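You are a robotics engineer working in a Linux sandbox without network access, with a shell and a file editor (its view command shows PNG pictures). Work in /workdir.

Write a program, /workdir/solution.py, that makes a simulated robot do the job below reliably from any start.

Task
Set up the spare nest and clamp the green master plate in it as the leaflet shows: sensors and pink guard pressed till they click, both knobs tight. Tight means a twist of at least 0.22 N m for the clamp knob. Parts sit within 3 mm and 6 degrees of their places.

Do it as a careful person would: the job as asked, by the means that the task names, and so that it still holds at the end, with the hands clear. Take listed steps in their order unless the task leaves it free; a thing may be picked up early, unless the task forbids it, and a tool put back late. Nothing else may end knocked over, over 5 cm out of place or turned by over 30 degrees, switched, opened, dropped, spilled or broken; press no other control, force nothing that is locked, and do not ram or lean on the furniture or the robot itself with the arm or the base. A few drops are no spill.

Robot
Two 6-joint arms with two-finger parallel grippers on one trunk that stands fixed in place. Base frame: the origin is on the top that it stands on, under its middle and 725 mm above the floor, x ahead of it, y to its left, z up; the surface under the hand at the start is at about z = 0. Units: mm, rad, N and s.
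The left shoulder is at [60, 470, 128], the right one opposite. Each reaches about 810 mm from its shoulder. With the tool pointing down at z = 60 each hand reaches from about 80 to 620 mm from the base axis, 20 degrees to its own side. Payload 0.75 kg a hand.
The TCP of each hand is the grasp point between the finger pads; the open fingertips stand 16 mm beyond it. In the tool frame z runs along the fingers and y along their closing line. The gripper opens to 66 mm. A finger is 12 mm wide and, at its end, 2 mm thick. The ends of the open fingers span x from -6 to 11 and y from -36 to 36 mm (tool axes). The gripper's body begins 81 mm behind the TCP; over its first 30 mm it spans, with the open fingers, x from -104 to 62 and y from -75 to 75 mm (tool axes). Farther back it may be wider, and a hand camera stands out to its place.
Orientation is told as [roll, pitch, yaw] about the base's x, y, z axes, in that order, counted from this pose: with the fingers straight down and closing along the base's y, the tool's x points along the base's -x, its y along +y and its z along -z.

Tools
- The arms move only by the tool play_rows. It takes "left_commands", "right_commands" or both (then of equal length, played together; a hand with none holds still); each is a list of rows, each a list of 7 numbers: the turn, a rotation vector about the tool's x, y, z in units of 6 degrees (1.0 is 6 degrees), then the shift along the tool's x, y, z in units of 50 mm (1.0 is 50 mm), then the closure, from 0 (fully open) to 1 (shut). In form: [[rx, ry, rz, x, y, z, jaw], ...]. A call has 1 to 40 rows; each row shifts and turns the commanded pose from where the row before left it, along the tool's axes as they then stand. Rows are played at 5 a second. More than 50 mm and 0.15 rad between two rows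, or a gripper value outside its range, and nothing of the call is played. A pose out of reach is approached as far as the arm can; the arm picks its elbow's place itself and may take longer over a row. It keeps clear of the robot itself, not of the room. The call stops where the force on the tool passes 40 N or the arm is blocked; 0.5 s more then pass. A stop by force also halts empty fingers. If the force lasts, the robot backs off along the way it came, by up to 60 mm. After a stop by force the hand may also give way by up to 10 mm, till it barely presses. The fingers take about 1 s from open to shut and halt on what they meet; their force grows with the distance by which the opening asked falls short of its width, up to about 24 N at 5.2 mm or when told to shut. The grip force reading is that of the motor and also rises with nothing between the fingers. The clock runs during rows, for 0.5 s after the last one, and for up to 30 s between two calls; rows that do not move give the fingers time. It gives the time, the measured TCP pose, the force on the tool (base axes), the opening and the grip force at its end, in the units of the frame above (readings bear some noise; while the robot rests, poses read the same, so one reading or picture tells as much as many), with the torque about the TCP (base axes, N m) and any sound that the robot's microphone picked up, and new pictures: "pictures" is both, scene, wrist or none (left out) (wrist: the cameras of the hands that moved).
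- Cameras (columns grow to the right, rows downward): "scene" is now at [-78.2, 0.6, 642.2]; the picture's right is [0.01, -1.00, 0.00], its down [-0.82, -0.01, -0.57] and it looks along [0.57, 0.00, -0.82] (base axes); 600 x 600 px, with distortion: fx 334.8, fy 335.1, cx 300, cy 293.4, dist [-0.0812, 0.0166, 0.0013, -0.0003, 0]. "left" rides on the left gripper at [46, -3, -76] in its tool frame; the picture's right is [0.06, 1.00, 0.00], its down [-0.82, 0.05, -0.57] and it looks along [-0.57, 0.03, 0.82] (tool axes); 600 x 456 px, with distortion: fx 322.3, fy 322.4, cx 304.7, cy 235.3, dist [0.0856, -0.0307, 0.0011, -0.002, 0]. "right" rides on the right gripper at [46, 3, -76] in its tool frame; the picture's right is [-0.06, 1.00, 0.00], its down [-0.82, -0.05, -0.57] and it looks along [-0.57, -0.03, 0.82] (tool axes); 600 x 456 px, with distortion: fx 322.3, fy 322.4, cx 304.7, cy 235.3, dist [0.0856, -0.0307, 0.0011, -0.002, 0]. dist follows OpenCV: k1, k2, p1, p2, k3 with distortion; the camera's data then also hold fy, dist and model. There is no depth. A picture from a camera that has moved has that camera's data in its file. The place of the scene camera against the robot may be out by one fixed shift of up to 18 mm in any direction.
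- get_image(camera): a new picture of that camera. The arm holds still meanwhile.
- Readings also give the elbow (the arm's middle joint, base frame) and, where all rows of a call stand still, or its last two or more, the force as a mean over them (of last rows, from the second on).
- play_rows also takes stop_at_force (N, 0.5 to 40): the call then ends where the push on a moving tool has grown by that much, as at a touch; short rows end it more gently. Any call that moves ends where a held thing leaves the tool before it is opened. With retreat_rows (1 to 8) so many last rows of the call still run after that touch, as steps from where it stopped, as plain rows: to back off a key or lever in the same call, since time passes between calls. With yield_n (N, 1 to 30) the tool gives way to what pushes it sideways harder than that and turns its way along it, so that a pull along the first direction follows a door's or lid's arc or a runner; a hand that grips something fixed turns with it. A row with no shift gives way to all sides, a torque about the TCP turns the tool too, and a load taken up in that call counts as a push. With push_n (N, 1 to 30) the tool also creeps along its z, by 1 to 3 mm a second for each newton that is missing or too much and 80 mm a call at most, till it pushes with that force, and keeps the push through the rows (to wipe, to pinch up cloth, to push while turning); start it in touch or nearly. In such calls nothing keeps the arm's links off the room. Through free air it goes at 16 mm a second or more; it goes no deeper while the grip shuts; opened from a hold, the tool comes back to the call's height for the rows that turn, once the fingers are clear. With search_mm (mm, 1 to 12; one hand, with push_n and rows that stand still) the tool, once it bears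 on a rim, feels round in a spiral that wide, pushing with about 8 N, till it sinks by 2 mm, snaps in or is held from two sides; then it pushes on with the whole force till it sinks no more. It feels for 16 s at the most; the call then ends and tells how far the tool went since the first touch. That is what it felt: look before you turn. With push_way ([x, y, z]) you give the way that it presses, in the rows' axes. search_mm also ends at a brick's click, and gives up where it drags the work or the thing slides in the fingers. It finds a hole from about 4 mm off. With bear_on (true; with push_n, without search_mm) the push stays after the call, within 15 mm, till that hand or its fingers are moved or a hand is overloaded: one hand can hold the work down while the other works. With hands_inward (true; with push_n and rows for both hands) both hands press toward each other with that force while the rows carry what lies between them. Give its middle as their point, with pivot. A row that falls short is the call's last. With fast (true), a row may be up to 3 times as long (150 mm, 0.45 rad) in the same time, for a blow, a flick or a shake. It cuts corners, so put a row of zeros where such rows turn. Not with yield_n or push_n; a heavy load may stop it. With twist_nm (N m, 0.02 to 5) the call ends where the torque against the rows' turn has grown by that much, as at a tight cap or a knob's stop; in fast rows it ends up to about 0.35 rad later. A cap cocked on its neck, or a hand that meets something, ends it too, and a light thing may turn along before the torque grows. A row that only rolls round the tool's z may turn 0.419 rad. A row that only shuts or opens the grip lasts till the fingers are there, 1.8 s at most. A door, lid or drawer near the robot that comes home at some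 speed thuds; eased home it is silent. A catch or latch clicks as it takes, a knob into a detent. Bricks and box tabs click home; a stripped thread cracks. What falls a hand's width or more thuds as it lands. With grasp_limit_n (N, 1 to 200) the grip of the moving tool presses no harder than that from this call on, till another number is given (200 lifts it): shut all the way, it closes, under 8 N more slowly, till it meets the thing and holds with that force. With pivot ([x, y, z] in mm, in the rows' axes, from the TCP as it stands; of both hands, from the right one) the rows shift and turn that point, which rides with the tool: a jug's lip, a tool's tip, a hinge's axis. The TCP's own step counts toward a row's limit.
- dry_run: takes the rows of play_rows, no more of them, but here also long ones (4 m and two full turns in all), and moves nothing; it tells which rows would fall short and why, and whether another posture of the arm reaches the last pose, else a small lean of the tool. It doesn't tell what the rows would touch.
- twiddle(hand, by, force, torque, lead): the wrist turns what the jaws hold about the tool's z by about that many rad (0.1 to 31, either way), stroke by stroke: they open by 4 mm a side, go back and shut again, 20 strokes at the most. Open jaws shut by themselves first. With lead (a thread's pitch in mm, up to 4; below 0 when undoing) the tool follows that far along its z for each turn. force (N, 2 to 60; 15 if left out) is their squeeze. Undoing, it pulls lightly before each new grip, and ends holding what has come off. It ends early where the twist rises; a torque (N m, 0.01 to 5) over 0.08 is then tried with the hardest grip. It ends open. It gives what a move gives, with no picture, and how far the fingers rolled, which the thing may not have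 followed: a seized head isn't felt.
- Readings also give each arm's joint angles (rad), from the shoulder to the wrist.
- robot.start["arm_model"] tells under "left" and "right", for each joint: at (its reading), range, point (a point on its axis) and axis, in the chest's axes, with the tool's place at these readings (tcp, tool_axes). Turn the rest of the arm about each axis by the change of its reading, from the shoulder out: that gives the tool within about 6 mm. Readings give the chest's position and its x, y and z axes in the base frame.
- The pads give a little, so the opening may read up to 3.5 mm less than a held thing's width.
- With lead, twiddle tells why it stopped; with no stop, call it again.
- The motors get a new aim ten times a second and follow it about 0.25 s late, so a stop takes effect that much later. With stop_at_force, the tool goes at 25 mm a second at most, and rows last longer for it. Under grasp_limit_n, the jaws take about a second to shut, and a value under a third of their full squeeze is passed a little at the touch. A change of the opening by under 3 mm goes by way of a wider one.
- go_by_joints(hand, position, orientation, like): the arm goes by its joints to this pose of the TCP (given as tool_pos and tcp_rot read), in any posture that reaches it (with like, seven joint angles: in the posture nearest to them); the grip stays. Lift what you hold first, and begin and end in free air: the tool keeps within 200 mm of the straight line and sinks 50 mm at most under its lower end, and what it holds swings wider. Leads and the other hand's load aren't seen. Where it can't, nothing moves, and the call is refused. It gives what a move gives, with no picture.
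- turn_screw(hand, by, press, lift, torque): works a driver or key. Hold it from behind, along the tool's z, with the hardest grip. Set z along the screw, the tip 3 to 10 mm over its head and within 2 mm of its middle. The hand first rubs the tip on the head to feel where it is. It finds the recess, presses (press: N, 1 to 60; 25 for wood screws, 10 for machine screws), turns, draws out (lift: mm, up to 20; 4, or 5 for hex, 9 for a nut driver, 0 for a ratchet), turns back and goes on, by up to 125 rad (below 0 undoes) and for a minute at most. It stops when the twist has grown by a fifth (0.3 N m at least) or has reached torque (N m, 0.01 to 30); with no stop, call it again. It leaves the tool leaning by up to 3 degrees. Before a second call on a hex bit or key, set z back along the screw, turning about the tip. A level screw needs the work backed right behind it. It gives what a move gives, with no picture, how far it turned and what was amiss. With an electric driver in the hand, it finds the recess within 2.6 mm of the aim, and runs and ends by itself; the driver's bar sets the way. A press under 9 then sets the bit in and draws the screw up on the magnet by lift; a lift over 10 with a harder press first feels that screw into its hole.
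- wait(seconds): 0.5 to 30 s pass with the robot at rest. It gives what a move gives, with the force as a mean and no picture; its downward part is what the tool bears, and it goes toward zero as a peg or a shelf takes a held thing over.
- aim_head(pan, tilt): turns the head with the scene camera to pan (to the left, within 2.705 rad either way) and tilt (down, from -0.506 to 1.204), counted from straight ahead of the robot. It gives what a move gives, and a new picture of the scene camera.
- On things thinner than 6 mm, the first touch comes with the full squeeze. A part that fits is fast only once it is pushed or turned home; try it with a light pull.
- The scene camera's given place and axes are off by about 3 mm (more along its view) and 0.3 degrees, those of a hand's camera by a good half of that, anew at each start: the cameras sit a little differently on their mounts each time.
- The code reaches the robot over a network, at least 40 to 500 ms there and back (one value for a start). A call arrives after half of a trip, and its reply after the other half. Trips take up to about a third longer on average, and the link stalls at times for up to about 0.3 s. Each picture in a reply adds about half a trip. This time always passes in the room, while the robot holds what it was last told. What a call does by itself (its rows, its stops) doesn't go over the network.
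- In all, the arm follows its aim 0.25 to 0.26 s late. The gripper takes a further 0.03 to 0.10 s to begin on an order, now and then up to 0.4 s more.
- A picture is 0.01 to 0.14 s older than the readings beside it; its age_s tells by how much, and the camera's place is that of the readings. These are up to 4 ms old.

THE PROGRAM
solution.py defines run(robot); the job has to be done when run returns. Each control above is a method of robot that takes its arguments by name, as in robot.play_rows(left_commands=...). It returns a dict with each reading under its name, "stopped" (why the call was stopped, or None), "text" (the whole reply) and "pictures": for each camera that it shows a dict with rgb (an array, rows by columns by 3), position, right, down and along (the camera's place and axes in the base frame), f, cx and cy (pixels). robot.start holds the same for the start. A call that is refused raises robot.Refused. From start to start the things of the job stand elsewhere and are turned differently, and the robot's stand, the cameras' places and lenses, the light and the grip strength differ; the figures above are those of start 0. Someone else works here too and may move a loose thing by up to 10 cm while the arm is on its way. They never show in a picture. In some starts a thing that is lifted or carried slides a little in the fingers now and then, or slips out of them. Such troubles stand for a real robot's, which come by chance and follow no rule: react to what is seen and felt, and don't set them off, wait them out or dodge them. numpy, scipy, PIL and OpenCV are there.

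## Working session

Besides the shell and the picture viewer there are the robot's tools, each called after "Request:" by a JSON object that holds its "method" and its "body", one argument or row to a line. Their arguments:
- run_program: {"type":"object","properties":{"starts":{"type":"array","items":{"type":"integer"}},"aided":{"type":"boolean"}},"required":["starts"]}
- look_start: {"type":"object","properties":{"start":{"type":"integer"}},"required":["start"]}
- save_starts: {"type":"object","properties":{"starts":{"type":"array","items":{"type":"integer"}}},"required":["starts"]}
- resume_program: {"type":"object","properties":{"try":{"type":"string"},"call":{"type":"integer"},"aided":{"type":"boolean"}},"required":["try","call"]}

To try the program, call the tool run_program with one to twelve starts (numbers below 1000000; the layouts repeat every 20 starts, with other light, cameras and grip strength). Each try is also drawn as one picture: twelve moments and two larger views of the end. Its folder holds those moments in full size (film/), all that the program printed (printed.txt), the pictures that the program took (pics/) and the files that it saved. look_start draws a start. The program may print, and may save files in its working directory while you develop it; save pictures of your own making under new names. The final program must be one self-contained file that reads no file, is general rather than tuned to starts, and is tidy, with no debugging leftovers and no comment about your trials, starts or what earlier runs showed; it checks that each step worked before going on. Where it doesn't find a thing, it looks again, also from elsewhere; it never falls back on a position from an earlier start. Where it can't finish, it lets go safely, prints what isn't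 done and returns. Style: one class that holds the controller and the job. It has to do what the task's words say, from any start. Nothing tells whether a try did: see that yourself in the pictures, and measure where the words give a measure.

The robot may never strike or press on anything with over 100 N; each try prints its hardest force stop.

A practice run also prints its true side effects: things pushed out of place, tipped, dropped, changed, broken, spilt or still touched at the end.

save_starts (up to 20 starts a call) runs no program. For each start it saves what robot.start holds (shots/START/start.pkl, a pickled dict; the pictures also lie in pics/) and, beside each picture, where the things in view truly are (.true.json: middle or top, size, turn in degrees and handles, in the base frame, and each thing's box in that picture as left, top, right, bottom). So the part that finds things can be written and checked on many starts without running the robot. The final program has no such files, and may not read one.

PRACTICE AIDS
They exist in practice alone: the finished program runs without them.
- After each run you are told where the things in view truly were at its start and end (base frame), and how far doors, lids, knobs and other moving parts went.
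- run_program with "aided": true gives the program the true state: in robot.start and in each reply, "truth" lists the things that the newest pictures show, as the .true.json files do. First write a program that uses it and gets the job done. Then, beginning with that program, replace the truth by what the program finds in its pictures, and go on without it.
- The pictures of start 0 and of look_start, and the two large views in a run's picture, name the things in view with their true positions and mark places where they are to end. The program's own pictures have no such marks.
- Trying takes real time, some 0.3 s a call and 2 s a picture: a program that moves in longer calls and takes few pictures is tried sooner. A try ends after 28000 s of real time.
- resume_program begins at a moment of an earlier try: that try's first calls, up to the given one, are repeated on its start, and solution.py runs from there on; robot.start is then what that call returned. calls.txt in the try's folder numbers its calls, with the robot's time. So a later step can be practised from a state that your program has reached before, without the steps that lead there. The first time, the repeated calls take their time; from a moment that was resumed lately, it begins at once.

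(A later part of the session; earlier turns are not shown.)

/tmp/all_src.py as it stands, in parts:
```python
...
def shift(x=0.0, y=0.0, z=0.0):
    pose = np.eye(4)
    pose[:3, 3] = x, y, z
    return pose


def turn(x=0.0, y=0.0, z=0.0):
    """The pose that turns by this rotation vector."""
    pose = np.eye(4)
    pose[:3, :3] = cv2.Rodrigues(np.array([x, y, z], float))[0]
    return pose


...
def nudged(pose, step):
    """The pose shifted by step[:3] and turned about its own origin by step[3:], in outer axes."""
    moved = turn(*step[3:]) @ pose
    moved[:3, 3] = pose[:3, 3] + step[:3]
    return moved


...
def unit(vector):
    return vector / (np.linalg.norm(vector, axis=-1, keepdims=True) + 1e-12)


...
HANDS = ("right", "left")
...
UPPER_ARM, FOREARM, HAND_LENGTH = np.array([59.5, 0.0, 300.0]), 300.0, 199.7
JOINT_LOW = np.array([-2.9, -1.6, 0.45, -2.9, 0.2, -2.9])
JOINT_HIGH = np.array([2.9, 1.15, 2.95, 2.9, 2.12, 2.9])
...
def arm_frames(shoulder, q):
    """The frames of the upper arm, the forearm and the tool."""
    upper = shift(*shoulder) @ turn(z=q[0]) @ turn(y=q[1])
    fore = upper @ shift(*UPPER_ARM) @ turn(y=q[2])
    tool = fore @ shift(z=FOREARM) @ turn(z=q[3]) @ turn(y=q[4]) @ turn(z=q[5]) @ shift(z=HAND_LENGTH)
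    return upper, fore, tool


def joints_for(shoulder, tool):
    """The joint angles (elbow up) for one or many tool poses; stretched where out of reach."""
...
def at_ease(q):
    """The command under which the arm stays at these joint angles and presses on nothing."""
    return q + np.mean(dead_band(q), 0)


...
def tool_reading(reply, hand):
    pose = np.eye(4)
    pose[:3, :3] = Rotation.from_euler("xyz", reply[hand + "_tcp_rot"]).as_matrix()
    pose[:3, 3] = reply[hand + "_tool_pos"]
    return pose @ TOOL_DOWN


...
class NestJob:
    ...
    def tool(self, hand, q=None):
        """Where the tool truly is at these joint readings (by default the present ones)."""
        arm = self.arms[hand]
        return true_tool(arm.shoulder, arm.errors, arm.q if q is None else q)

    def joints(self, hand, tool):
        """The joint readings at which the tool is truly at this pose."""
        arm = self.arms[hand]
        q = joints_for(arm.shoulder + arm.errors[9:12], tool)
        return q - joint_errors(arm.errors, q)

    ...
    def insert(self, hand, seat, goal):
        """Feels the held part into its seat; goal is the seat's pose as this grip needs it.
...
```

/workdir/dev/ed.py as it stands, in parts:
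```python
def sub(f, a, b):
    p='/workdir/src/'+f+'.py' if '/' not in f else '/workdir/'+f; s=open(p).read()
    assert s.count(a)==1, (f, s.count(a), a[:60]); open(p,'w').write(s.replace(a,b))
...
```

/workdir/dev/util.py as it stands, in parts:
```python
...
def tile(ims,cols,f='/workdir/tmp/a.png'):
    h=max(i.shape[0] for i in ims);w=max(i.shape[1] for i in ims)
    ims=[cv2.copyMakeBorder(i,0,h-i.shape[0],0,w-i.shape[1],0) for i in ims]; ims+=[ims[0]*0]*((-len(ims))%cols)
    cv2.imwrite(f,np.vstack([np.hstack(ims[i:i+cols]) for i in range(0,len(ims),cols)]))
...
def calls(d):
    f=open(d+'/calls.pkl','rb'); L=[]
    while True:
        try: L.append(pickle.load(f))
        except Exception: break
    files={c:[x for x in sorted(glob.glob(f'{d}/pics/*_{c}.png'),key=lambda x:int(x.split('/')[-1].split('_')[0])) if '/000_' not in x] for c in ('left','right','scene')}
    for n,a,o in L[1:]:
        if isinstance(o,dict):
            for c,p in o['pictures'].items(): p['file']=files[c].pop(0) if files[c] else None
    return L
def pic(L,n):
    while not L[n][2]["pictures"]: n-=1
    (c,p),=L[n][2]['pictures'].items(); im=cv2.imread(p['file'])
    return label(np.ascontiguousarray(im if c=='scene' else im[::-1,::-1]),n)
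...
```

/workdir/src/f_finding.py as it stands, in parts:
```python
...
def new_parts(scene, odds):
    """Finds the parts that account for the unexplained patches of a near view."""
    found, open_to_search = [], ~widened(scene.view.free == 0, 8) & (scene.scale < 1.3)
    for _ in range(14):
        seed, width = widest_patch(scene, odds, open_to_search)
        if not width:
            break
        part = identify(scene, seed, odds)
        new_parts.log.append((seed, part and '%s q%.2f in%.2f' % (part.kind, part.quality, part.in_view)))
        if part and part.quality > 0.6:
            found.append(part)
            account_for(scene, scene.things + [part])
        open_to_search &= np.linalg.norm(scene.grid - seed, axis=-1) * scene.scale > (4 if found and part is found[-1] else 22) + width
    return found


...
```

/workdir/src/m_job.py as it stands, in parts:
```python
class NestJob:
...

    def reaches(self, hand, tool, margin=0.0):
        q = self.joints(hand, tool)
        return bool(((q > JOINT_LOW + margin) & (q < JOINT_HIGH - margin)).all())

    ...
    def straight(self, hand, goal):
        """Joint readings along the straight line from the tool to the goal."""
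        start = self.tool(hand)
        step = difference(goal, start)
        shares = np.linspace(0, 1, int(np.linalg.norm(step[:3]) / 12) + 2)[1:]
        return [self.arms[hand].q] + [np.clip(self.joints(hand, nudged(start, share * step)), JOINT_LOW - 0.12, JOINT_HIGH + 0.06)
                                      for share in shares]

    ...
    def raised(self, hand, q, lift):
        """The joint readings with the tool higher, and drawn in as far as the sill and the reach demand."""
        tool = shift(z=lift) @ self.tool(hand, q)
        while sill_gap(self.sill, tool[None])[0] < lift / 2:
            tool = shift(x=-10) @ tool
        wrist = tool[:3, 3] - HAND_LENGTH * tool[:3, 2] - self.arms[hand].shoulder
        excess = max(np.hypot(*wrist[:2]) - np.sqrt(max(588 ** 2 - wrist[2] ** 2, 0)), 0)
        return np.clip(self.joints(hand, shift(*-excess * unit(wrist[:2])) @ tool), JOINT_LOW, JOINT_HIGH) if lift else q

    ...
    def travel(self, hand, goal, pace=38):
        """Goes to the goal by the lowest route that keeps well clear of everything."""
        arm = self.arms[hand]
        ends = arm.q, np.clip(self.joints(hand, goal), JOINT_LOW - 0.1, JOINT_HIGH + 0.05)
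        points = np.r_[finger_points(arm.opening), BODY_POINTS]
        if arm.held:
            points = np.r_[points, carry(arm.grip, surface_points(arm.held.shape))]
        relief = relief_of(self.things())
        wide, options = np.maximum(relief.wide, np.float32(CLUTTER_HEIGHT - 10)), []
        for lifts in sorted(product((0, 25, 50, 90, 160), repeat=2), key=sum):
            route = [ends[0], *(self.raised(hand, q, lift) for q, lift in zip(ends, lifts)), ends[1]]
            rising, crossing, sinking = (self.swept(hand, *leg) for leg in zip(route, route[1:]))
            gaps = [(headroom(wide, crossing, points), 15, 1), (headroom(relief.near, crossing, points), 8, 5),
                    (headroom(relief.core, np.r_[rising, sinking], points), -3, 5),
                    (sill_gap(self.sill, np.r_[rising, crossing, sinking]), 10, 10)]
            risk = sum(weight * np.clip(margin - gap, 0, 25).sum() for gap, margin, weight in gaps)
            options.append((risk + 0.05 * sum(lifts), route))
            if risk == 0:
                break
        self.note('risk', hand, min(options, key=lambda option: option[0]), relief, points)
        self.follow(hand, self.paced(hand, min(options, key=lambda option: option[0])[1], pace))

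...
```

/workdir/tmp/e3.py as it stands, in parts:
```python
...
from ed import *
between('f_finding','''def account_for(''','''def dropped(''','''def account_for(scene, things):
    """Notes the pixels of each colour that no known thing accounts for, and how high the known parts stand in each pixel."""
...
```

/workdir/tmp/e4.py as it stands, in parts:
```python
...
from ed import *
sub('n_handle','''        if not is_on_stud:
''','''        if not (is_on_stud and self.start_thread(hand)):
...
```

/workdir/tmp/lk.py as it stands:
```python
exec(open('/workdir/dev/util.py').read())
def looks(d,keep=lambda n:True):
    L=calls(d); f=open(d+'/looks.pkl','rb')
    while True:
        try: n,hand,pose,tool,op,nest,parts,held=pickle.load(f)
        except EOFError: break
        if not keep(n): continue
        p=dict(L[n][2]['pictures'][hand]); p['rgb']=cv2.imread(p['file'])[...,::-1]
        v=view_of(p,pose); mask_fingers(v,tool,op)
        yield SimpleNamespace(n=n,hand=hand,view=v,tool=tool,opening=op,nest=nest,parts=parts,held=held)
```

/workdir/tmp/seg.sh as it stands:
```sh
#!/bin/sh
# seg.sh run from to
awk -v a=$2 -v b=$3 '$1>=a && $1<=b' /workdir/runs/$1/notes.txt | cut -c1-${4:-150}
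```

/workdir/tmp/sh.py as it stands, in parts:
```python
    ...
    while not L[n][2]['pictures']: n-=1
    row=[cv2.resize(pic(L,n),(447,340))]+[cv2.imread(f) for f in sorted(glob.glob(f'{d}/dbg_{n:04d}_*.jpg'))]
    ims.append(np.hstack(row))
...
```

View /workdir/tmp/a.png

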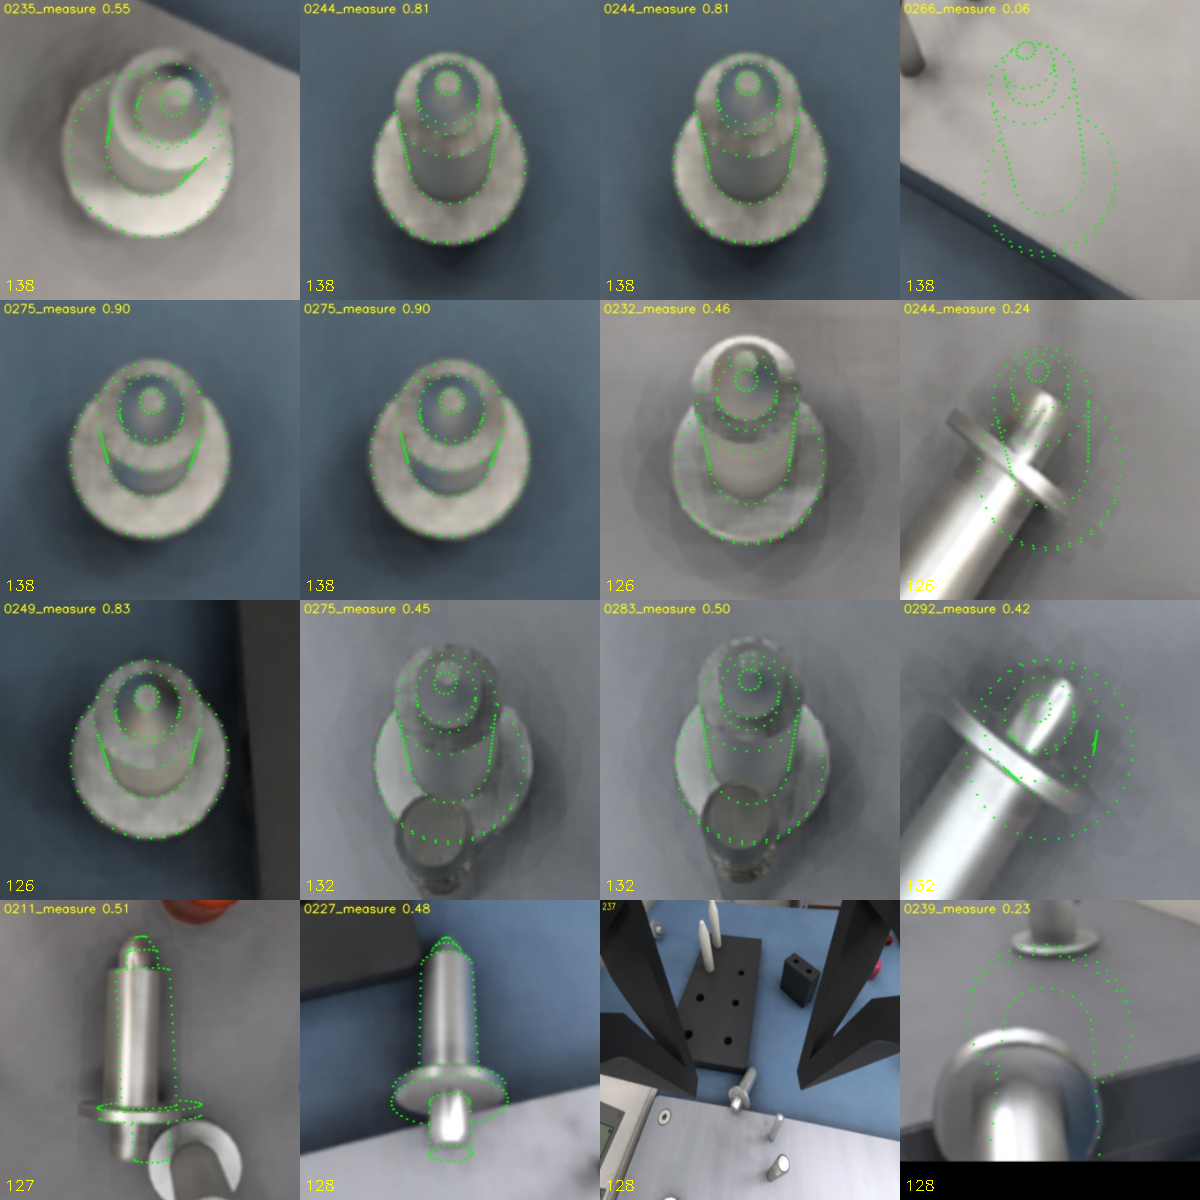

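```bash
cd /workdir; export OMP_NUM_THREADS=1; cat > tmp/c1.py <<'E'
exec(open('/workdir/dev/util.py').read())
run,a,b=sys.argv[1],int(sys.argv[2]),int(sys.argv[3]); h=sys.argv[4] if len(sys.argv)>4 else 'right'
L=calls('/workdir/runs/'+run)
for n in range(a,b+1):
    name,k,o=L[n]
    if name!='play_rows': print(n,name); continue
    print(n,'rows',len(k.get(h+'_commands',[])),'t %.1f'%o['time_s'],np.array(o[h+'_tool_pos']),np.array(o[h+'_tcp_rot']),'F',np.array(o[h+'_contact_force']).round(),'w',o[h+'_grip_width'],'q',np.array(o[h+'_joint angles']),(o['stopped'] or '')[:50],o.get('heard') or '', [l[:150] for l in o['text'].split('\n') if 'short' in l or 'reach' in l])
E
python tmp/c1.py 021_start138 243 263; python tmp/c1.py 021_start138 274 286
```

```text
243 rows 36 t 542.4 [ 638.2 -426.4   73.9] [0.02 0.15 2.67] F [-20.  -2.  -1.] w 65.6 q [ 0.11  0.8   0.    0.84 -0.1   1.38 -2.55]   []
244 get_image
245 rows 6 t 545.3 [ 635.6 -427.5   41.8] [0.01 0.17 2.72] F [22.  3. -2.] w 26.8 q [ 0.1   0.79  0.    0.98 -0.09  1.23 -2.59]   []
246 rows 3 t 546.6 [ 633.7 -428.2   42. ] [0.02 0.17 2.73] F [16.  1. -4.] w 26.8 q [ 0.11  0.78  0.    0.99 -0.1   1.23 -2.59]   []
247 rows 3 t 548.0 [ 635.1 -425.7   42.4] [0.   0.17 2.73] F [-4. -0. -5.] w 26.8 q [ 0.11  0.78  0.    0.99 -0.09  1.22 -2.59]   []
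248 rows 7 t 550.1 [ 633.8 -426.8   26.3] [0.02 0.16 2.73] F [-7.  0.  2.] w 26.8 q [ 0.11  0.81  0.    1.   -0.1   1.21 -2.59]   []
249 rows 4 t 551.7 [ 635.5 -428.    33.9] [0.01 0.17 2.72] F [ 8.  0. -4.] w 26.8 q [ 0.1   0.79  0.    1.   -0.09  1.21 -2.59]   []
250 rows 3 t 553.1 [ 635.  -428.    28.6] [0.02 0.16 2.73] F [-1. -1.  4.] w 26.8 q [ 0.11  0.8   0.    1.   -0.1   1.21 -2.59]   []
251 rows 3 t 554.4 [ 634.7 -425.4   32.9] [0.01 0.16 2.73] F [ 7.  1. -6.] w 26.8 q [ 0.11  0.79  0.    1.   -0.09  1.21 -2.59]   []
252 rows 2 t 555.8 [ 634.2 -425.7   33.4] [0.01 0.16 2.73] F [ 4.  1. -0.] w 13.2 q [ 0.11  0.79  0.    1.   -0.09  1.22 -2.59]   []
253 rows 6 t 557.8 [ 635.5 -424.9   85.9] [0.01 0.16 2.73] F [12.  2. -3.] w 13.2 q [ 0.11  0.76  0.    0.88 -0.09  1.36 -2.61]   []
254 get_image
255 rows 40 t 567.4 [451.8 -89.8  98.1] [-0.06 -0.14 -2.02] F [-14. -14.  -3.] w 13.2 q [0.77 0.96 0.   0.45 0.01 1.88 2.8 ]   []
256 rows 4 t 569.0 [466.6 -71.9  44.6] [-0.05 -0.11 -2.02] F [ 2.  3. 12.] w 13.2 q [0.77 1.11 0.   0.34 0.01 1.81 2.8 ]   []
257 get_image
258 rows 16 t 573.8 [447.5 -91.   47.1] [-0.09 -0.24 -2.03] F [-8. -8. -4.] w 13.2 q [0.77 1.1  0.   0.38 0.01 1.93 2.81]   []
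259 rows 24 t 579.5 [ 335.9 -454.9   75.2] [-0.    0.03  0.1 ] F [2. 1. 6.] w 13.2 q [ 0.06 -0.11  0.    2.23 -0.01  1.05 -0.04]   []
260 get_image
261 rows 6 t 582.2 [ 335.9 -452.2   38.9] [0.   0.03 0.09] F [1. 0. 5.] w 13.2 q [ 0.07 -0.03  0.    2.29  0.    0.92 -0.02]   []
262 rows 6 t 584.1 [ 334.6 -452.7   30.1] [-0.    0.05  0.1 ] F [-7. -1. 17.] w 13.2 q [ 0.07  0.    0.    2.29 -0.    0.9  -0.03]   []
263 rows 5 t 585.9 [ 334.8 -452.8   29.8] [-0.    0.05  0.1 ] F [2. 0. 0.] w 25.2 q [ 0.07  0.    0.    2.29 -0.01  0.9  -0.04]   []
274 rows 17 t 616.5 [ 646.3 -278.6   83.4] [ 0.02  0.24 -3.12] F [-23.  -8.  -3.] w 66.1 q [ 0.35  0.91  0.    0.62 -0.09  1.39 -2.81]   []
275 get_image
276 rows 6 t 619.6 [ 644.5 -280.1   57.9] [0.01 0.27 3.06] F [24.  9.  0.] w 26.7 q [ 0.35  0.87  0.    0.78 -0.12  1.25 -2.69]   []
277 rows 5 t 621.4 [ 643.7 -277.8   44.3] [0.02 0.26 3.07] F [-20.  -8.  -2.] w 26.7 q [ 0.36  0.9   0.    0.78 -0.13  1.24 -2.68]   []
278 rows 5 t 623.2 [ 644.6 -276.9   37.2] [0.01 0.25 3.07] F [-21.  -7.  -1.] w 26.7 q [ 0.36  0.91  0.    0.77 -0.12  1.24 -2.69]   []
279 rows 3 t 624.6 [ 642.9 -278.6   36.4] [0.02 0.24 3.08] F [-14.  -5.  -1.] w 26.7 q [ 0.35  0.91  0.    0.77 -0.12  1.25 -2.69]   []
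280 rows 3 t 625.9 [ 643.4 -280.2   34.8] [0.02 0.24 3.07] F [9. 4. 4.] w 26.7 q [ 0.35  0.91  0.    0.78 -0.13  1.24 -2.68]   []
281 rows 3 t 627.3 [ 644.2 -276.9   45.8] [0.01 0.26 3.07] F [26. 10. -0.] w 26.7 q [ 0.35  0.89  0.    0.79 -0.12  1.23 -2.69]   []
282 rows 2 t 628.9 [ 644.1 -276.5   46.1] [0.01 0.26 3.08] F [20.  8. -0.] w 13.2 q [ 0.35  0.89  0.    0.79 -0.12  1.23 -2.69]   []
283 rows 6 t 630.8 [ 643.4 -275.8  101.1] [-0.    0.27  3.07] F [-2. -1. -7.] w 13.2 q [ 0.36  0.86  0.    0.66 -0.11  1.38 -2.71]   []
284 get_image
285 rows 13 t 633.7 [ 562.  -150.4  146.4] [ 0.02  0.25 -3.01] F [23. 16.  6.] w 0.0 q [ 0.61  0.8   0.    0.62 -0.13  1.51 -2.67] stopped in row 9 (right hand): the held thing left  []
286 rows 4 t 635.4 [ 562.1 -151.   145.4] [ 0.02  0.25 -3.  ] F [ 2.  3. -4.] w 12.0 q [ 0.61  0.79  0.    0.64 -0.13  1.5  -2.67]   []
```

```bash
cd /workdir; export OMP_NUM_THREADS=1; cat > tmp/c2.py <<'E'
exec(open('/workdir/dev/util.py').read())
def commanded(L):
    T={h:tool_reading(L[0][2],h) for h in HANDS}; S={h:np.add(L[0][2]["chest position"], L[0][2]["arm_model"][h]["point"][1]) for h in HANDS}
    for h in HANDS: T[h]=arm_frames(S[h],at_ease(joints_for(S[h],T[h])))[2]
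    for n,(name,k,o) in enumerate(L):
        if name!='play_rows' or isinstance(o,str): continue
        for h in HANDS:
            if h+'_commands' not in k: continue
            P=[]
            for r in k[h+'_commands']: T[h]=T[h]@shift(*np.array(r[3:6])*50)@turn(*np.array(r[:3])*np.radians(6)); P.append(T[h])
            q=joints_for(S[h],tool_reading(o,h))
            yield n,h,np.array(P),joints_for(S[h],np.array(P)),q,k,o
            if o['stopped'] or 'push_n' in k: T[h]=arm_frames(S[h],at_ease(q))[2]
if len(sys.argv)>3:
    L=calls('/workdir/runs/'+sys.argv[1])
    for n,h,P,Q,q,k,o in commanded(L):
        if int(sys.argv[2])<=n<=int(sys.argv[3]):
            print(n,h)
            for p,c in list(zip(P,Q))[-7:]: print('   cmd',p[:3,3],c.round(3))
            print('   got',np.array(o[h+'_tool_pos']),q.round(3)); print('   ',[l for l in o['text'].split('\n') if not any(l.startswith(x) for x in ('left_','right_','chest','head','time'))])
E
python tmp/c2.py 021_start138 255 259
```

```text
255 right
   cmd [ 485.19 -128.68  148.34] [ 0.68  0.84  0.51 -0.    1.84  2.03]
   cmd [ 477.92 -121.57  148.77] [0.69 0.85 0.5  0.   1.86 2.17]
   cmd [ 470.5  -114.61  149.19] [0.71 0.85 0.49 0.   1.87 2.32]
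   cmd [ 462.96 -107.83  149.62] [0.73 0.86 0.48 0.01 1.88 2.46]
   cmd [ 455.3  -101.21  150.04] [0.75 0.86 0.47 0.01 1.9  2.61]
   cmd [447.52 -94.77 150.46] [0.77 0.87 0.46 0.01 1.91 2.76]
   cmd [452.95 -84.62 127.17] [0.77 0.92 0.43 0.01 1.88 2.81]
   got [451.8 -89.8  98.1] [0.77 0.96 0.45 0.01 1.88 2.8 ]
    ["right joints allow a turn about the tool's z of: [0.175, -5.76]"]
256 right
   cmd [461.95 -75.68  91.16] [0.77 1.01 0.39 0.01 1.83 2.81]
   cmd [466.47 -71.2   69.15] [0.77 1.06 0.37 0.01 1.81 2.81]
   cmd [467.82 -69.85  61.75] [0.77 1.07 0.36 0.01 1.8  2.81]
   cmd [467.82 -69.85  61.75] [0.77 1.07 0.36 0.01 1.8  2.81]
   got [466.6 -71.9  44.6] [0.77 1.12 0.33 0.01 1.82 2.8 ]
    ["right joints allow a turn about the tool's z of: [0.175, -5.76]"]
258 right
   cmd [454.04 -83.25  70.68] [0.77 1.06 0.36 0.01 1.9  2.81]
   cmd [453.2  -84.06  75.45] [0.77 1.05 0.36 0.01 1.91 2.83]
   cmd [452.33 -84.91  80.2 ] [0.77 1.04 0.36 0.01 1.92 2.81]
   cmd [451.44 -85.78  84.95] [0.77 1.04 0.36 0.01 1.92 2.83]
   cmd [450.88 -86.31  87.79] [0.77 1.03 0.36 0.01 1.93 2.81]
   cmd [450.7  -86.49  88.73] [0.77 1.03 0.36 0.01 1.93 2.83]
   cmd [450.7  -86.49  88.73] [0.77 1.03 0.36 0.01 1.93 2.81]
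   got [447.5 -91.   47.1] [0.77 1.1  0.36 0.01 1.93 2.82]
    ["right joints allow a turn about the tool's z of: [0.175, -5.76]"]
259 right
   cmd [ 395.04 -406.26  147.72] [ 0.18 -0.02  1.87  0.02  1.3   0.46]
   cmd [ 378.7  -422.76  138.36] [ 0.13 -0.08  1.97  0.02  1.25  0.29]
   cmd [ 361.   -437.83  128.13] [ 0.09 -0.14  2.07  0.02  1.19  0.12]
   cmd [ 342.09 -451.37  117.06] [ 0.05 -0.19  2.17  0.03  1.14 -0.05]
   cmd [ 339.58 -452.33   90.22] [ 0.05 -0.14  2.21  0.03  1.07 -0.07]
   cmd [ 339.42 -452.15   82.82] [ 0.05 -0.13  2.23  0.03  1.04 -0.07]
   cmd [ 339.42 -452.15   82.82] [ 0.05 -0.13  2.23  0.03  1.04 -0.07]
   got [ 335.9 -454.9   75.2] [ 0.06 -0.11  2.23 -0.01  1.05 -0.04]
    ["right joints allow a turn about the tool's z of: [2.967, -2.967]"]
```

```bash
cd /workdir; export OMP_NUM_THREADS=1; sh tmp/seg.sh 021_start135 217 238 170 | grep -v "seeds 0$"; sh tmp/seg.sh 021_start135 607 626 170 | grep -v "seeds 0$"; sh tmp/seg.sh 021_start125 80 100 170;  cat > tmp/p2.py <<'E'
exec(open('/workdir/dev/util.py').read())
ims=[]
for a in sys.argv[1:]:
    run,ns=a.split(':'); d='/workdir/runs/'+run; L=calls(d)
    for n in ns.split(','):
        full=n.endswith('p'); n=int(n.strip('p'))
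        while not L[n][2]['pictures']: n-=1
        F=sorted(glob.glob(f'{d}/dbg_{n:04d}_*.jpg'))
        im=cv2.imread(F[0]) if F and not full else pic(L,n)[:,72:528]
        ims.append(cv2.putText(cv2.resize(im,(300,300)),run[-3:]+' %d'%n,(4,290),0,.5,(0,255,255)))
tile(ims,4)
E
python tmp/p2.py 021_start138:254,257p,260 021_start135:226,231p,615,620p 021_start125:96
```

```text
217     nest nest share 0.86 n 91 step [ 0.65 -0.05 -0.58] [-0.2  -0.07 -0.05]
217     sits long block share 0.86 n 57 step [-0.06 -0.69 -0.97] [ 0.81  0.98 -0.07]
217 PLAN pin right cost 0.9 lean 15 15 w 15 [ 630. -452.   -0.] [498. -53.   5.] seat True t 458 cpu 37
220     measure pin share 0.61 n 98 step [ 0.49 -0.65  0.28] [-0.07  0.08  0.24]
226     pre [-0.87  2.    0.6 ] [ 0.18  0.75 -0.06]
227 SETBACK the fingers closed to 0 mm on the pin [ 633.1  -454.67   34.76]
229 PLAN pin right cost 0.9 lean 15 15 w 15 [ 631. -453.    0.] [498. -53.   5.] seat True t 486 cpu 38
231     measure pin share 0.25 n 40 step [ 5.8  10.27  0.  ] [ 0.   -0.   -0.03]
231     obs [ 597. -504.  144.] seeds 1 GONE pin[ 631. -453.    0.] q0.94 t0
231 SETBACK the pin no longer lies as it did [ 629.35 -452.04   83.49]
232     risk 556 near 107 exact 107 sill -10 [ 631. -453.  125.] [ 586. -519.  184.]
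234     obs [ 564. -561.  255.] seeds 2 NEW pin[ 611. -447.   16.] q0.92 t100
238     obs [ 408. -539.  191.] seeds 1 NEW post[ 534. -318.    5.] q0.85 t0 GONE post[ 534. -317.    5.] q0.89 t0
238 PLAN pin right cost 1.5 lean 15 15 w 15 [ 654. -406.    0.] [498. -53.   5.] seat True t 506 cpu 42
608     measure knob share 0.56 n 59 step [ 0.34  0.08 -0.17] [ 0.01 -0.01  0.23]
615     pre [0.57 0.43 1.21] [-0.44 -0.16 -0.25]
616 SETBACK the fingers closed to 0 mm on the knob [139.91 -90.43  28.8 ]
618 PLAN knob left cost 0.6 lean 0 0 w 34 [140. -90.  -0.] [414. 175.  78.] seat True t 1369 cpu 73
620     measure knob share 0.00 n 0 step [0. 0. 0.] [0. 0. 0.]
620     obs [171. -54. 156.] seeds 0 GONE knob[140. -90.  -0.] q0.94 t0
620 SETBACK the knob no longer lies as it did [140.58 -88.76  77.75]
624     obs [ 112. -203.  261.] seeds 1 NEW knob[169. -14.  -0.] q0.94 t0
624 PLAN knob left cost 0.5 lean 0 0 w 34 [169. -14.  -0.] [414. 175.  78.] seat True t 1386 cpu 74
81      pressed 0 [-0.1   1.09  0.68] [ 0.44 -0.07  0.15]
82      pressed 0 [0.   1.49 0.64] [ 0.62 -0.04  0.26]
83      pressed 0 [0.09 2.16 0.6 ] [ 1.19 -0.2   0.22]
85     held sensor share 0.48 n 16 step [-0.5   0.1  -0.03] [ 0.03 -1.38  0.  ]
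85     nest nest share 0.98 n 42 step [-0.64 -0.67 -0.86] [ 0.   -0.08 -0.02]
89      above [-1.04 -2.74 12.34] [ 0.02 -0.19  0.01]
90      stirred [-0.19  0.54  5.02] [ 0.45 -0.27  0.16]
92      pressed 0 [-0.1   1.41  1.14] [ 0.73  0.02 -0.09]
93      pressed 0 [0.16 1.81 1.08] [ 1.16 -0.18  0.17]
94      pressed 0 [0.46 2.18 1.33] [ 1.67 -0.02  0.16]
96     held sensor share 0.82 n 27 step [-0.05  0.05 -0.01] [ 0.02 -1.27  0.  ]
96     nest nest share 0.98 n 41 step [-0.87 -0.38 -0.66] [ 0.01 -0.09  0.06]
96 SETBACK the sensor did not go into its seat [438.02  -7.96  46.2 ]
99     held sensor share 0.77 n 33 step [-1.19  0.06 -0.11] [-0.01 -2.05 -0.01]
```

View /workdir/tmp/a.png

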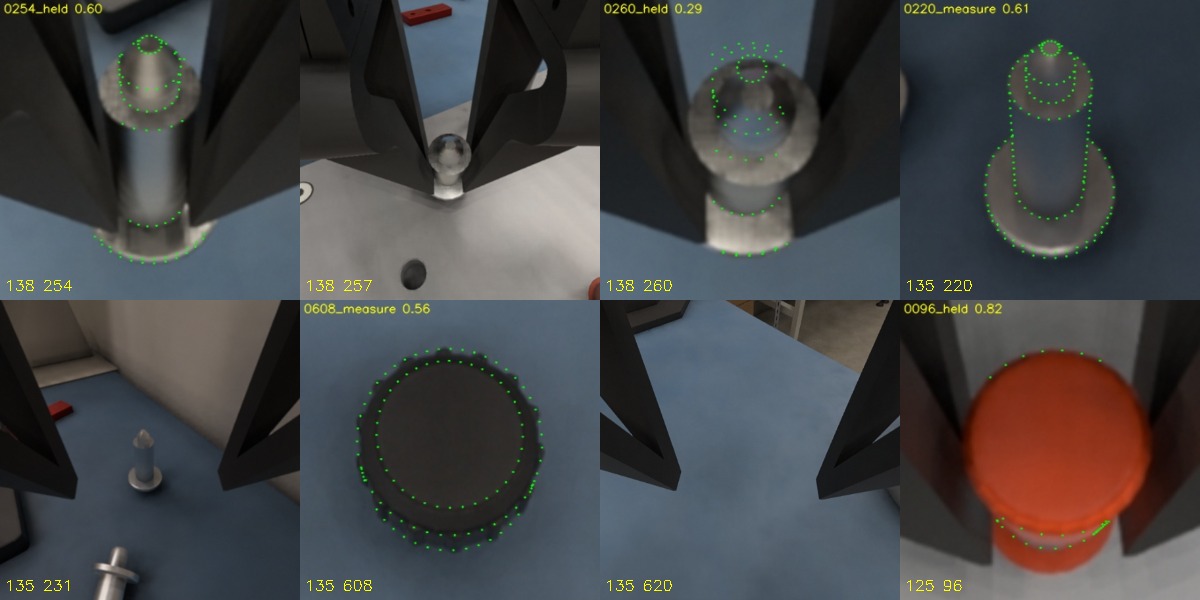

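```bash
cd /workdir; export OMP_NUM_THREADS=1; sh tmp/seg.sh 021_start125 60 125 170 | grep -v "obs "; python tmp/c1.py 021_start125 78 95 $(grep -m1 "PLAN sensor" runs/021_start125/notes.txt | cut -d' ' -f4) | cut -c1-150; cat runs/02*/notes.txt | awk '/PLAN/{k=$3; c=0} /pressed/{c++; if ($3==1) print k, c}' | sort | uniq -c
```

```text
61     measure sensor share 0.92 n 69 step [0.56 1.07 0.08] [-0.07 -0.02 -0.57]
68     pre [-0.07 -0.03  4.37] [ 0.26 -0.01 -0.19]
71     held sensor share 0.81 n 29 step [-0.32 -0.12  0.27] [-0.03 -0.15 -0.  ]
71 DROPS [np.str_('plate'), np.str_('guard'), np.str_('finger')]
74     held sensor share 0.62 n 23 step [ 0.53 -0.07 -0.35] [-0.03  0.7  -0.01]
74     nest nest share 0.97 n 59 step [-0.36 -0.3  -0.41] [ 0.   -0.07  0.03]
78      above [-0.85  0.17 18.15] [ 0.72 -0.61  0.05]
79      stirred [-0.13 -0.04  4.  ] [ 0.19 -0.24  0.27]
81      pressed 0 [-0.1   1.09  0.68] [ 0.44 -0.07  0.15]
82      pressed 0 [0.   1.49 0.64] [ 0.62 -0.04  0.26]
83      pressed 0 [0.09 2.16 0.6 ] [ 1.19 -0.2   0.22]
85     held sensor share 0.48 n 16 step [-0.5   0.1  -0.03] [ 0.03 -1.38  0.  ]
85     nest nest share 0.98 n 42 step [-0.64 -0.67 -0.86] [ 0.   -0.08 -0.02]
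89      above [-1.04 -2.74 12.34] [ 0.02 -0.19  0.01]
90      stirred [-0.19  0.54  5.02] [ 0.45 -0.27  0.16]
92      pressed 0 [-0.1   1.41  1.14] [ 0.73  0.02 -0.09]
93      pressed 0 [0.16 1.81 1.08] [ 1.16 -0.18  0.17]
94      pressed 0 [0.46 2.18 1.33] [ 1.67 -0.02  0.16]
96     held sensor share 0.82 n 27 step [-0.05  0.05 -0.01] [ 0.02 -1.27  0.  ]
96     nest nest share 0.98 n 41 step [-0.87 -0.38 -0.66] [ 0.01 -0.09  0.06]
96 SETBACK the sensor did not go into its seat [438.02  -7.96  46.2 ]
99     held sensor share 0.77 n 33 step [-1.19  0.06 -0.11] [-0.01 -2.05 -0.01]
105 PLAN sensor right cost 0.8 lean 14 15 w 18 [ 111. -266.   -0.] [438.  -4.   5.] seat True t 238 cpu 24
107     measure sensor share 0.63 n 59 step [-0.32  0.36 -0.23] [ 0.02 -0.01  0.79]
110     pre [-0.16 -0.08  0.59] [-0.73  0.31  0.12]
113     held sensor share 0.44 n 25 step [-0.55 -0.17  0.16] [ 0.01 -0.01 -0.01]
115     held sensor share 0.47 n 27 step [ 0.12 -0.15 -0.1 ] [ 0.   -0.1  -0.01]
115     nest nest share 0.84 n 98 step [ 0.35 -0.17 -0.2 ] [-0.07 -0.05 -0.  ]
117      above [-0.78 -0.11 14.41] [ 0.51 -0.24  0.01]
118      stirred [-0.57 -0.43  1.37] [ 0.14 -0.04 -0.  ]
119 HEARD snap
122     nest nest share 0.91 n 108 step [ 0.35 -0.38 -0.21] [-0.06 -0.05  0.02]
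122     sits sensor share 0.85 n 80 step [ 0.25  0.24 -0.75] [-0.13  0.42  0.  ]
122 PLAN sensor right cost 4.3 lean 34 30 w 18 [ 472. -137.    6.] [353.   7.   5.] seat True t 273 cpu 26
124     measure sensor share 0.71 n 75 step [-0.77 -0.11 -0.09] [-1.49  0.35  0.1 ]
78 rows 3 t 174.9 [431.    9.2  45.2] [ 0.07  0.3  -1.3 ] F [ 4.  5. -6.] w 17.0 q [0.84 0.85 0.   0.87 0.23 1.21 2.09]   []
79 rows 27 t 181.1 [431.8   9.2  31. ] [ 0.06  0.29 -1.3 ] F [-14. -15.  -0.] w 17.0 q [0.84 0.88 0.   0.86 0.23 1.2  2.09]   []
80 rows 12 t 184.2 [431.9  10.2  27.7] [ 0.05  0.29 -1.31] F [-13. -14.   5.] w 17.0 q [0.84 0.89 0.   0.86 0.23 1.2  2.09]   []
81 rows 8 t 186.5 [431.8  10.2  27.6] [ 0.05  0.29 -1.3 ] F [-4. -6. 13.] w 17.0 q [0.84 0.89 0.   0.87 0.23 1.19 2.09]   []
82 rows 8 t 188.8 [431.9  10.5  27.5] [ 0.05  0.3  -1.3 ] F [-6. -9. 22.] w 16.8 q [0.84 0.89 0.   0.87 0.24 1.19 2.08]   []
83 rows 8 t 191.1 [431.8  10.9  27.4] [ 0.06  0.31 -1.3 ] F [-3. -8. 30.] w 16.8 q [0.84 0.88 0.   0.88 0.24 1.18 2.08]   []
84 rows 6 t 193.1 [432.8   9.7  45.1] [ 0.05  0.28 -1.31] F [-10. -12.  -3.] w 17.0 q [0.84 0.88 0.   0.82 0.21 1.25 2.12]   []
85 get_image
86 rows 4 t 195.0 [430.2   7.   37.8] [ 0.05  0.31 -1.31] F [ 2.  4. -2.] w 17.0 q [0.83 0.85 0.   0.89 0.25 1.19 2.08]   []
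87 rows 4 t 196.5 [431.5   8.6  37.7] [ 0.06  0.32 -1.31] F [ 6.  5. -4.] w 17.0 q [0.83 0.85 0.   0.9  0.25 1.18 2.08]   []
88 rows 4 t 198.0 [430.1   8.   38.3] [ 0.06  0.32 -1.3 ] F [14. 16. -3.] w 17.0 q [0.83 0.85 0.   0.9  0.26 1.18 2.07]   []
89 rows 4 t 199.5 [430.4   6.3  38.7] [ 0.05  0.31 -1.31] F [ 1.  2. -7.] w 17.0 q [0.83 0.85 0.   0.9  0.25 1.19 2.08]   []
90 rows 25 t 205.2 [431.    9.4  31.3] [ 0.06  0.32 -1.3 ] F [-2. -2.  3.] w 17.1 q [0.84 0.86 0.   0.9  0.26 1.17 2.07]   []
91 rows 13 t 208.6 [431.    9.8  27.4] [ 0.05  0.32 -1.31] F [11. 11. 11.] w 17.1 q [0.83 0.87 0.   0.9  0.26 1.16 2.07]   []
92 rows 8 t 210.9 [431.1  10.1  27.3] [ 0.05  0.32 -1.31] F [ 4.  2. 14.] w 17.1 q [0.83 0.87 0.   0.9  0.27 1.16 2.07]   []
93 rows 8 t 213.2 [431.2  10.3  27.2] [ 0.06  0.33 -1.3 ] F [ 2.  1. 23.] w 16.9 q [0.83 0.87 0.   0.91 0.27 1.15 2.06]   []
94 rows 8 t 215.5 [431.5  10.4  27.3] [ 0.06  0.34 -1.3 ] F [ 0. -5. 32.] w 16.9 q [0.83 0.87 0.   0.92 0.28 1.14 2.05]   []
95 rows 6 t 217.5 [431.4   8.6  41.5] [ 0.05  0.31 -1.31] F [-6. -7. -2.] w 17.1 q [0.83 0.86 0.   0.87 0.25 1.21 2.09]   []
      4 guard 1
      5 sensor 1
```

```bash
cd /workdir; export OMP_NUM_THREADS=1; cp -r src tmp/src_021; cat dev/ed.py; cat > tmp/e1.py <<'E'
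import sys; sys.path.insert(0,'/workdir/dev')
from ed import *
import os; os.chdir('/workdir')
M,N,K,F,B,C,O=['src/%s.py'%x for x in ('m_job','n_handle','e_kinds','f_finding','b_shapes','l_const','o_search')]
sub(M,'''    def reaches(self, hand, tool, margin=0.0):''','''    def drawn_in(self, hand, tool, stretch=604):
        """The joint readings for this pose or, where the arm would stretch too far, for a nearer one at its height."""
        arm = self.arms[hand]
        wrist = tool[:3, 3] - HAND_LENGTH * tool[:3, 2] - arm.shoulder - arm.errors[9:12]
        excess = max(np.hypot(*wrist[:2]) - np.sqrt(max(stretch ** 2 - wrist[2] ** 2, 0)), 0)
        return np.clip(self.joints(hand, shift(*-excess * unit(wrist[:2])) @ tool), JOINT_LOW - [0.06, 0.12, 0.17, 0.06, 0.12, 0.06], JOINT_HIGH + 0.06)

    def reaches(self, hand, tool, margin=0.0):''')
sub(M,'''        return [self.arms[hand].q] + [np.clip(self.joints(hand, nudged(start, share * step)), JOINT_LOW - 0.12, JOINT_HIGH + 0.06)
                                      for share in shares]''','''        return [self.arms[hand].q] + [self.drawn_in(hand, nudged(start, share * step)) for share in shares]''')
sub(M,'''        wrist = tool[:3, 3] - HAND_LENGTH * tool[:3, 2] - self.arms[hand].shoulder
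        excess = max(np.hypot(*wrist[:2]) - np.sqrt(max(588 ** 2 - wrist[2] ** 2, 0)), 0)
        return np.clip(self.joints(hand, shift(*-excess * unit(wrist[:2])) @ tool), JOINT_LOW, JOINT_HIGH) if lift else q''','''        return self.drawn_in(hand, tool, 588) if lift else q''')
sub(M,'np.clip(self.joints(hand, goal), JOINT_LOW - 0.1, JOINT_HIGH + 0.05)','self.drawn_in(hand, goal)')
E
python tmp/e1.py; grep -n "self.joints(" src/*.py | cut -c1-170; cat tmp/t4.py; cat dev/dry.py
```

```text
def sub(f, a, b):
    p='/workdir/src/'+f+'.py' if '/' not in f else '/workdir/'+f; s=open(p).read()
    assert s.count(a)==1, (f, s.count(a), a[:60]); open(p,'w').write(s.replace(a,b))
def between(f, a, b, new):
    p='/workdir/src/'+f+'.py' if '/' not in f else '/workdir/'+f; s=open(p).read()
    assert s.count(a)==1, (f, s.count(a), a[:60]); i=s.index(a); k=s.index(b,i) if b else len(s); open(p,'w').write(s[:i]+new+s[k:])
src/m_job.py:50:        return np.clip(self.joints(hand, shift(*-excess * unit(wrist[:2])) @ tool), JOINT_LOW - [0.06, 0.12, 0.17, 0.06, 0.12, 0.06], JOINT_HIGH + 0.06)
src/m_job.py:53:        q = self.joints(hand, tool)
src/m_job.py:204:        start = self.closing_in(hand, shift(z=height + 6) @ goal, point, start=self.joints(hand, goal))
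src/m_job.py:232:        if np.abs(self.joints(hand, goal) - self.arms[hand].q).max() > 0.15:
src/n_handle.py:317:        self.follow(hand, np.linspace(arm.q, self.joints(hand, shift(z=11) @ before), 4)[1:], in_touch=True)
import sys
src=open('/workdir/tmp/lk.py').read()
u=open('/workdir/dev/util.py').read().replace('/workdir/src/',sys.argv[1]+'/').replace('/tmp/all_src.py','/tmp/all_%d.py'%len(sys.argv[1]))
exec(u); exec(src.split('\n',1)[1])
import re
for run in sorted(os.path.basename(d) for d in glob.glob('/workdir/runs/020*')):
    obs=[int(l.split()[0]) for l in open(f'/workdir/runs/{run}/notes.txt') if ' obs ' in l]
    first=[int(l.split()[0]) for l in open(f'/workdir/runs/{run}/notes.txt') if ' PLAN ' in l][0]
    obs=[n for n in obs if n<=first][:7]
    j=job(run,1); j.parts=[p for p in j.parts if p.kind=='plate']
    for l in looks('/workdir/runs/'+run,lambda n:n in obs): j.observe(l.hand,l.view)
    for p in sorted(j.parts,key=lambda p:(p.kind,round(p.pose[0,3]))): print(run,p.kind,carry(p.pose,KINDS[p.kind].middle).round(),'%.1f'%p.quality,'t%.0f'%(np.degrees(np.arccos(abs(p.pose[2,2])))//10))
exec(open('/workdir/dev/util.py').read()); exec(open('/workdir/dev/aid.py').read())
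NAMES={'orange sensor':'sensor','nest pin':'pin','guide post':'post','clamp pillar':'pillar','clamp finger':'finger','brass collar':'collar','clamp knob':'knob','pink boss guard':'guard','long rest block':'long block','medium rest block':'medium block','short rest block':'short block'}
W=[0]
class R(Fake):
    def play_rows(s,**k):
        o=Fake.play_rows(s,**k)
        for h in HANDS:
            if s.j.arms[h].jaw==1 and h+'_commands' not in k or k.get(h+'_commands',[[0]*7])[-1][6]==1: o[h+'_grip_width']=W[0]-1
        if 'push_n' in k: o['heard']=['snap']
        o['stopped']='torque' if 'twist_nm' in k else None; o['time_s']=s.rows*.2+s.n*.6; s.last=o
        return o
def setup(i):
    r=R(i); r.j=j=Exp(r); j.snap=lambda:0; j.find_nest(); j.find_furniture()
    for h in HANDS: j.arms[h].tint=np.zeros(3)
    off=j.nest.pose@shift(-400,0 if i==4 else -50); j.true=[]
    for t in truth(i):
        if t['name'] in NAMES:
            k=KINDS[NAMES[t['name']]]; c=t['centre']; z=c[2]-k.middle[2]; sz=t['size']
            yaw=np.radians(t['yaw'])
            p=off@shift(c[0],c[1],z if z>2 else 0)@turn(z=yaw)
            if t['tilt']>3:
                p=off@shift(*c)@turn(z=yaw)@turn(y=np.radians(t['tilt']))@shift(*-k.middle)
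                f=open(f'/workdir/runs/018_start{i}/looks.pkl','rb'); best=None
                try:
                    while 1:
                        r_=pickle.load(f)
                        for kk,pp in r_[6]:
                            pp=j.nest.pose@inverse(r_[5])@pp
                            if kk==k.name and np.linalg.norm(carry(pp,k.middle)-carry(p,k.middle))<12: best=pp
                except EOFError: pass
                print('tilted',k.name,p[:3,2],best is not None and best[:3,2])
                if best is not None: p=best
            j.true.append(thing_of(k.name,k.shape,p))
    return j,r
if __name__=='__main__':
  real=fit_shape,best_fit
  for i in map(int,sys.argv[1:]):
    os.makedirs(f'/tmp/dry{i}',exist_ok=True); os.chdir(f'/tmp/dry{i}'); os.system('rm -f *'); fit_shape,best_fit=real
    j,r=setup(i); j.parts+=j.true; MOST_SETBACKS=4
    while j.lacking(0):
        k=sorted(j.lacking(0))[0]; s=max(j.free_spots(relief_of(j.things())),key=lambda s:s[1]+(s[0][1]<-90)*40)[0]; j.parts.append(thing_of(k,SHAPES[k],shift(*s)))
    j.observe=lambda *a,**k:0; j.measure_seated=lambda *a,**k:SimpleNamespace(is_home=True); j.look=lambda h:SimpleNamespace(pose=j.tool(h))
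    def fit_shape(views,shape,expected,*a,**k): return SimpleNamespace(pose=expected,share=1.,count=100,step=np.zeros(6))
    best_fit=fit_shape; dbg_draw=lambda *a:0
    _t=j.take
    def take(p): W[0]=p.grasp.width; j.log('  first %.1f'%p.first_cost,'SKEW %.1f'%p.skew*bool(p.skew),'TIGHT'*int(p.first_cost>8)); _t(p)
    j.take=take
    t0=time.time(); j.run(); print(i,'calls',r.n,'rows',r.rows,'cpu %.0f'%(time.time()-t0),'moves',open('notes.txt').read().count('PLAN'),flush=True)
```

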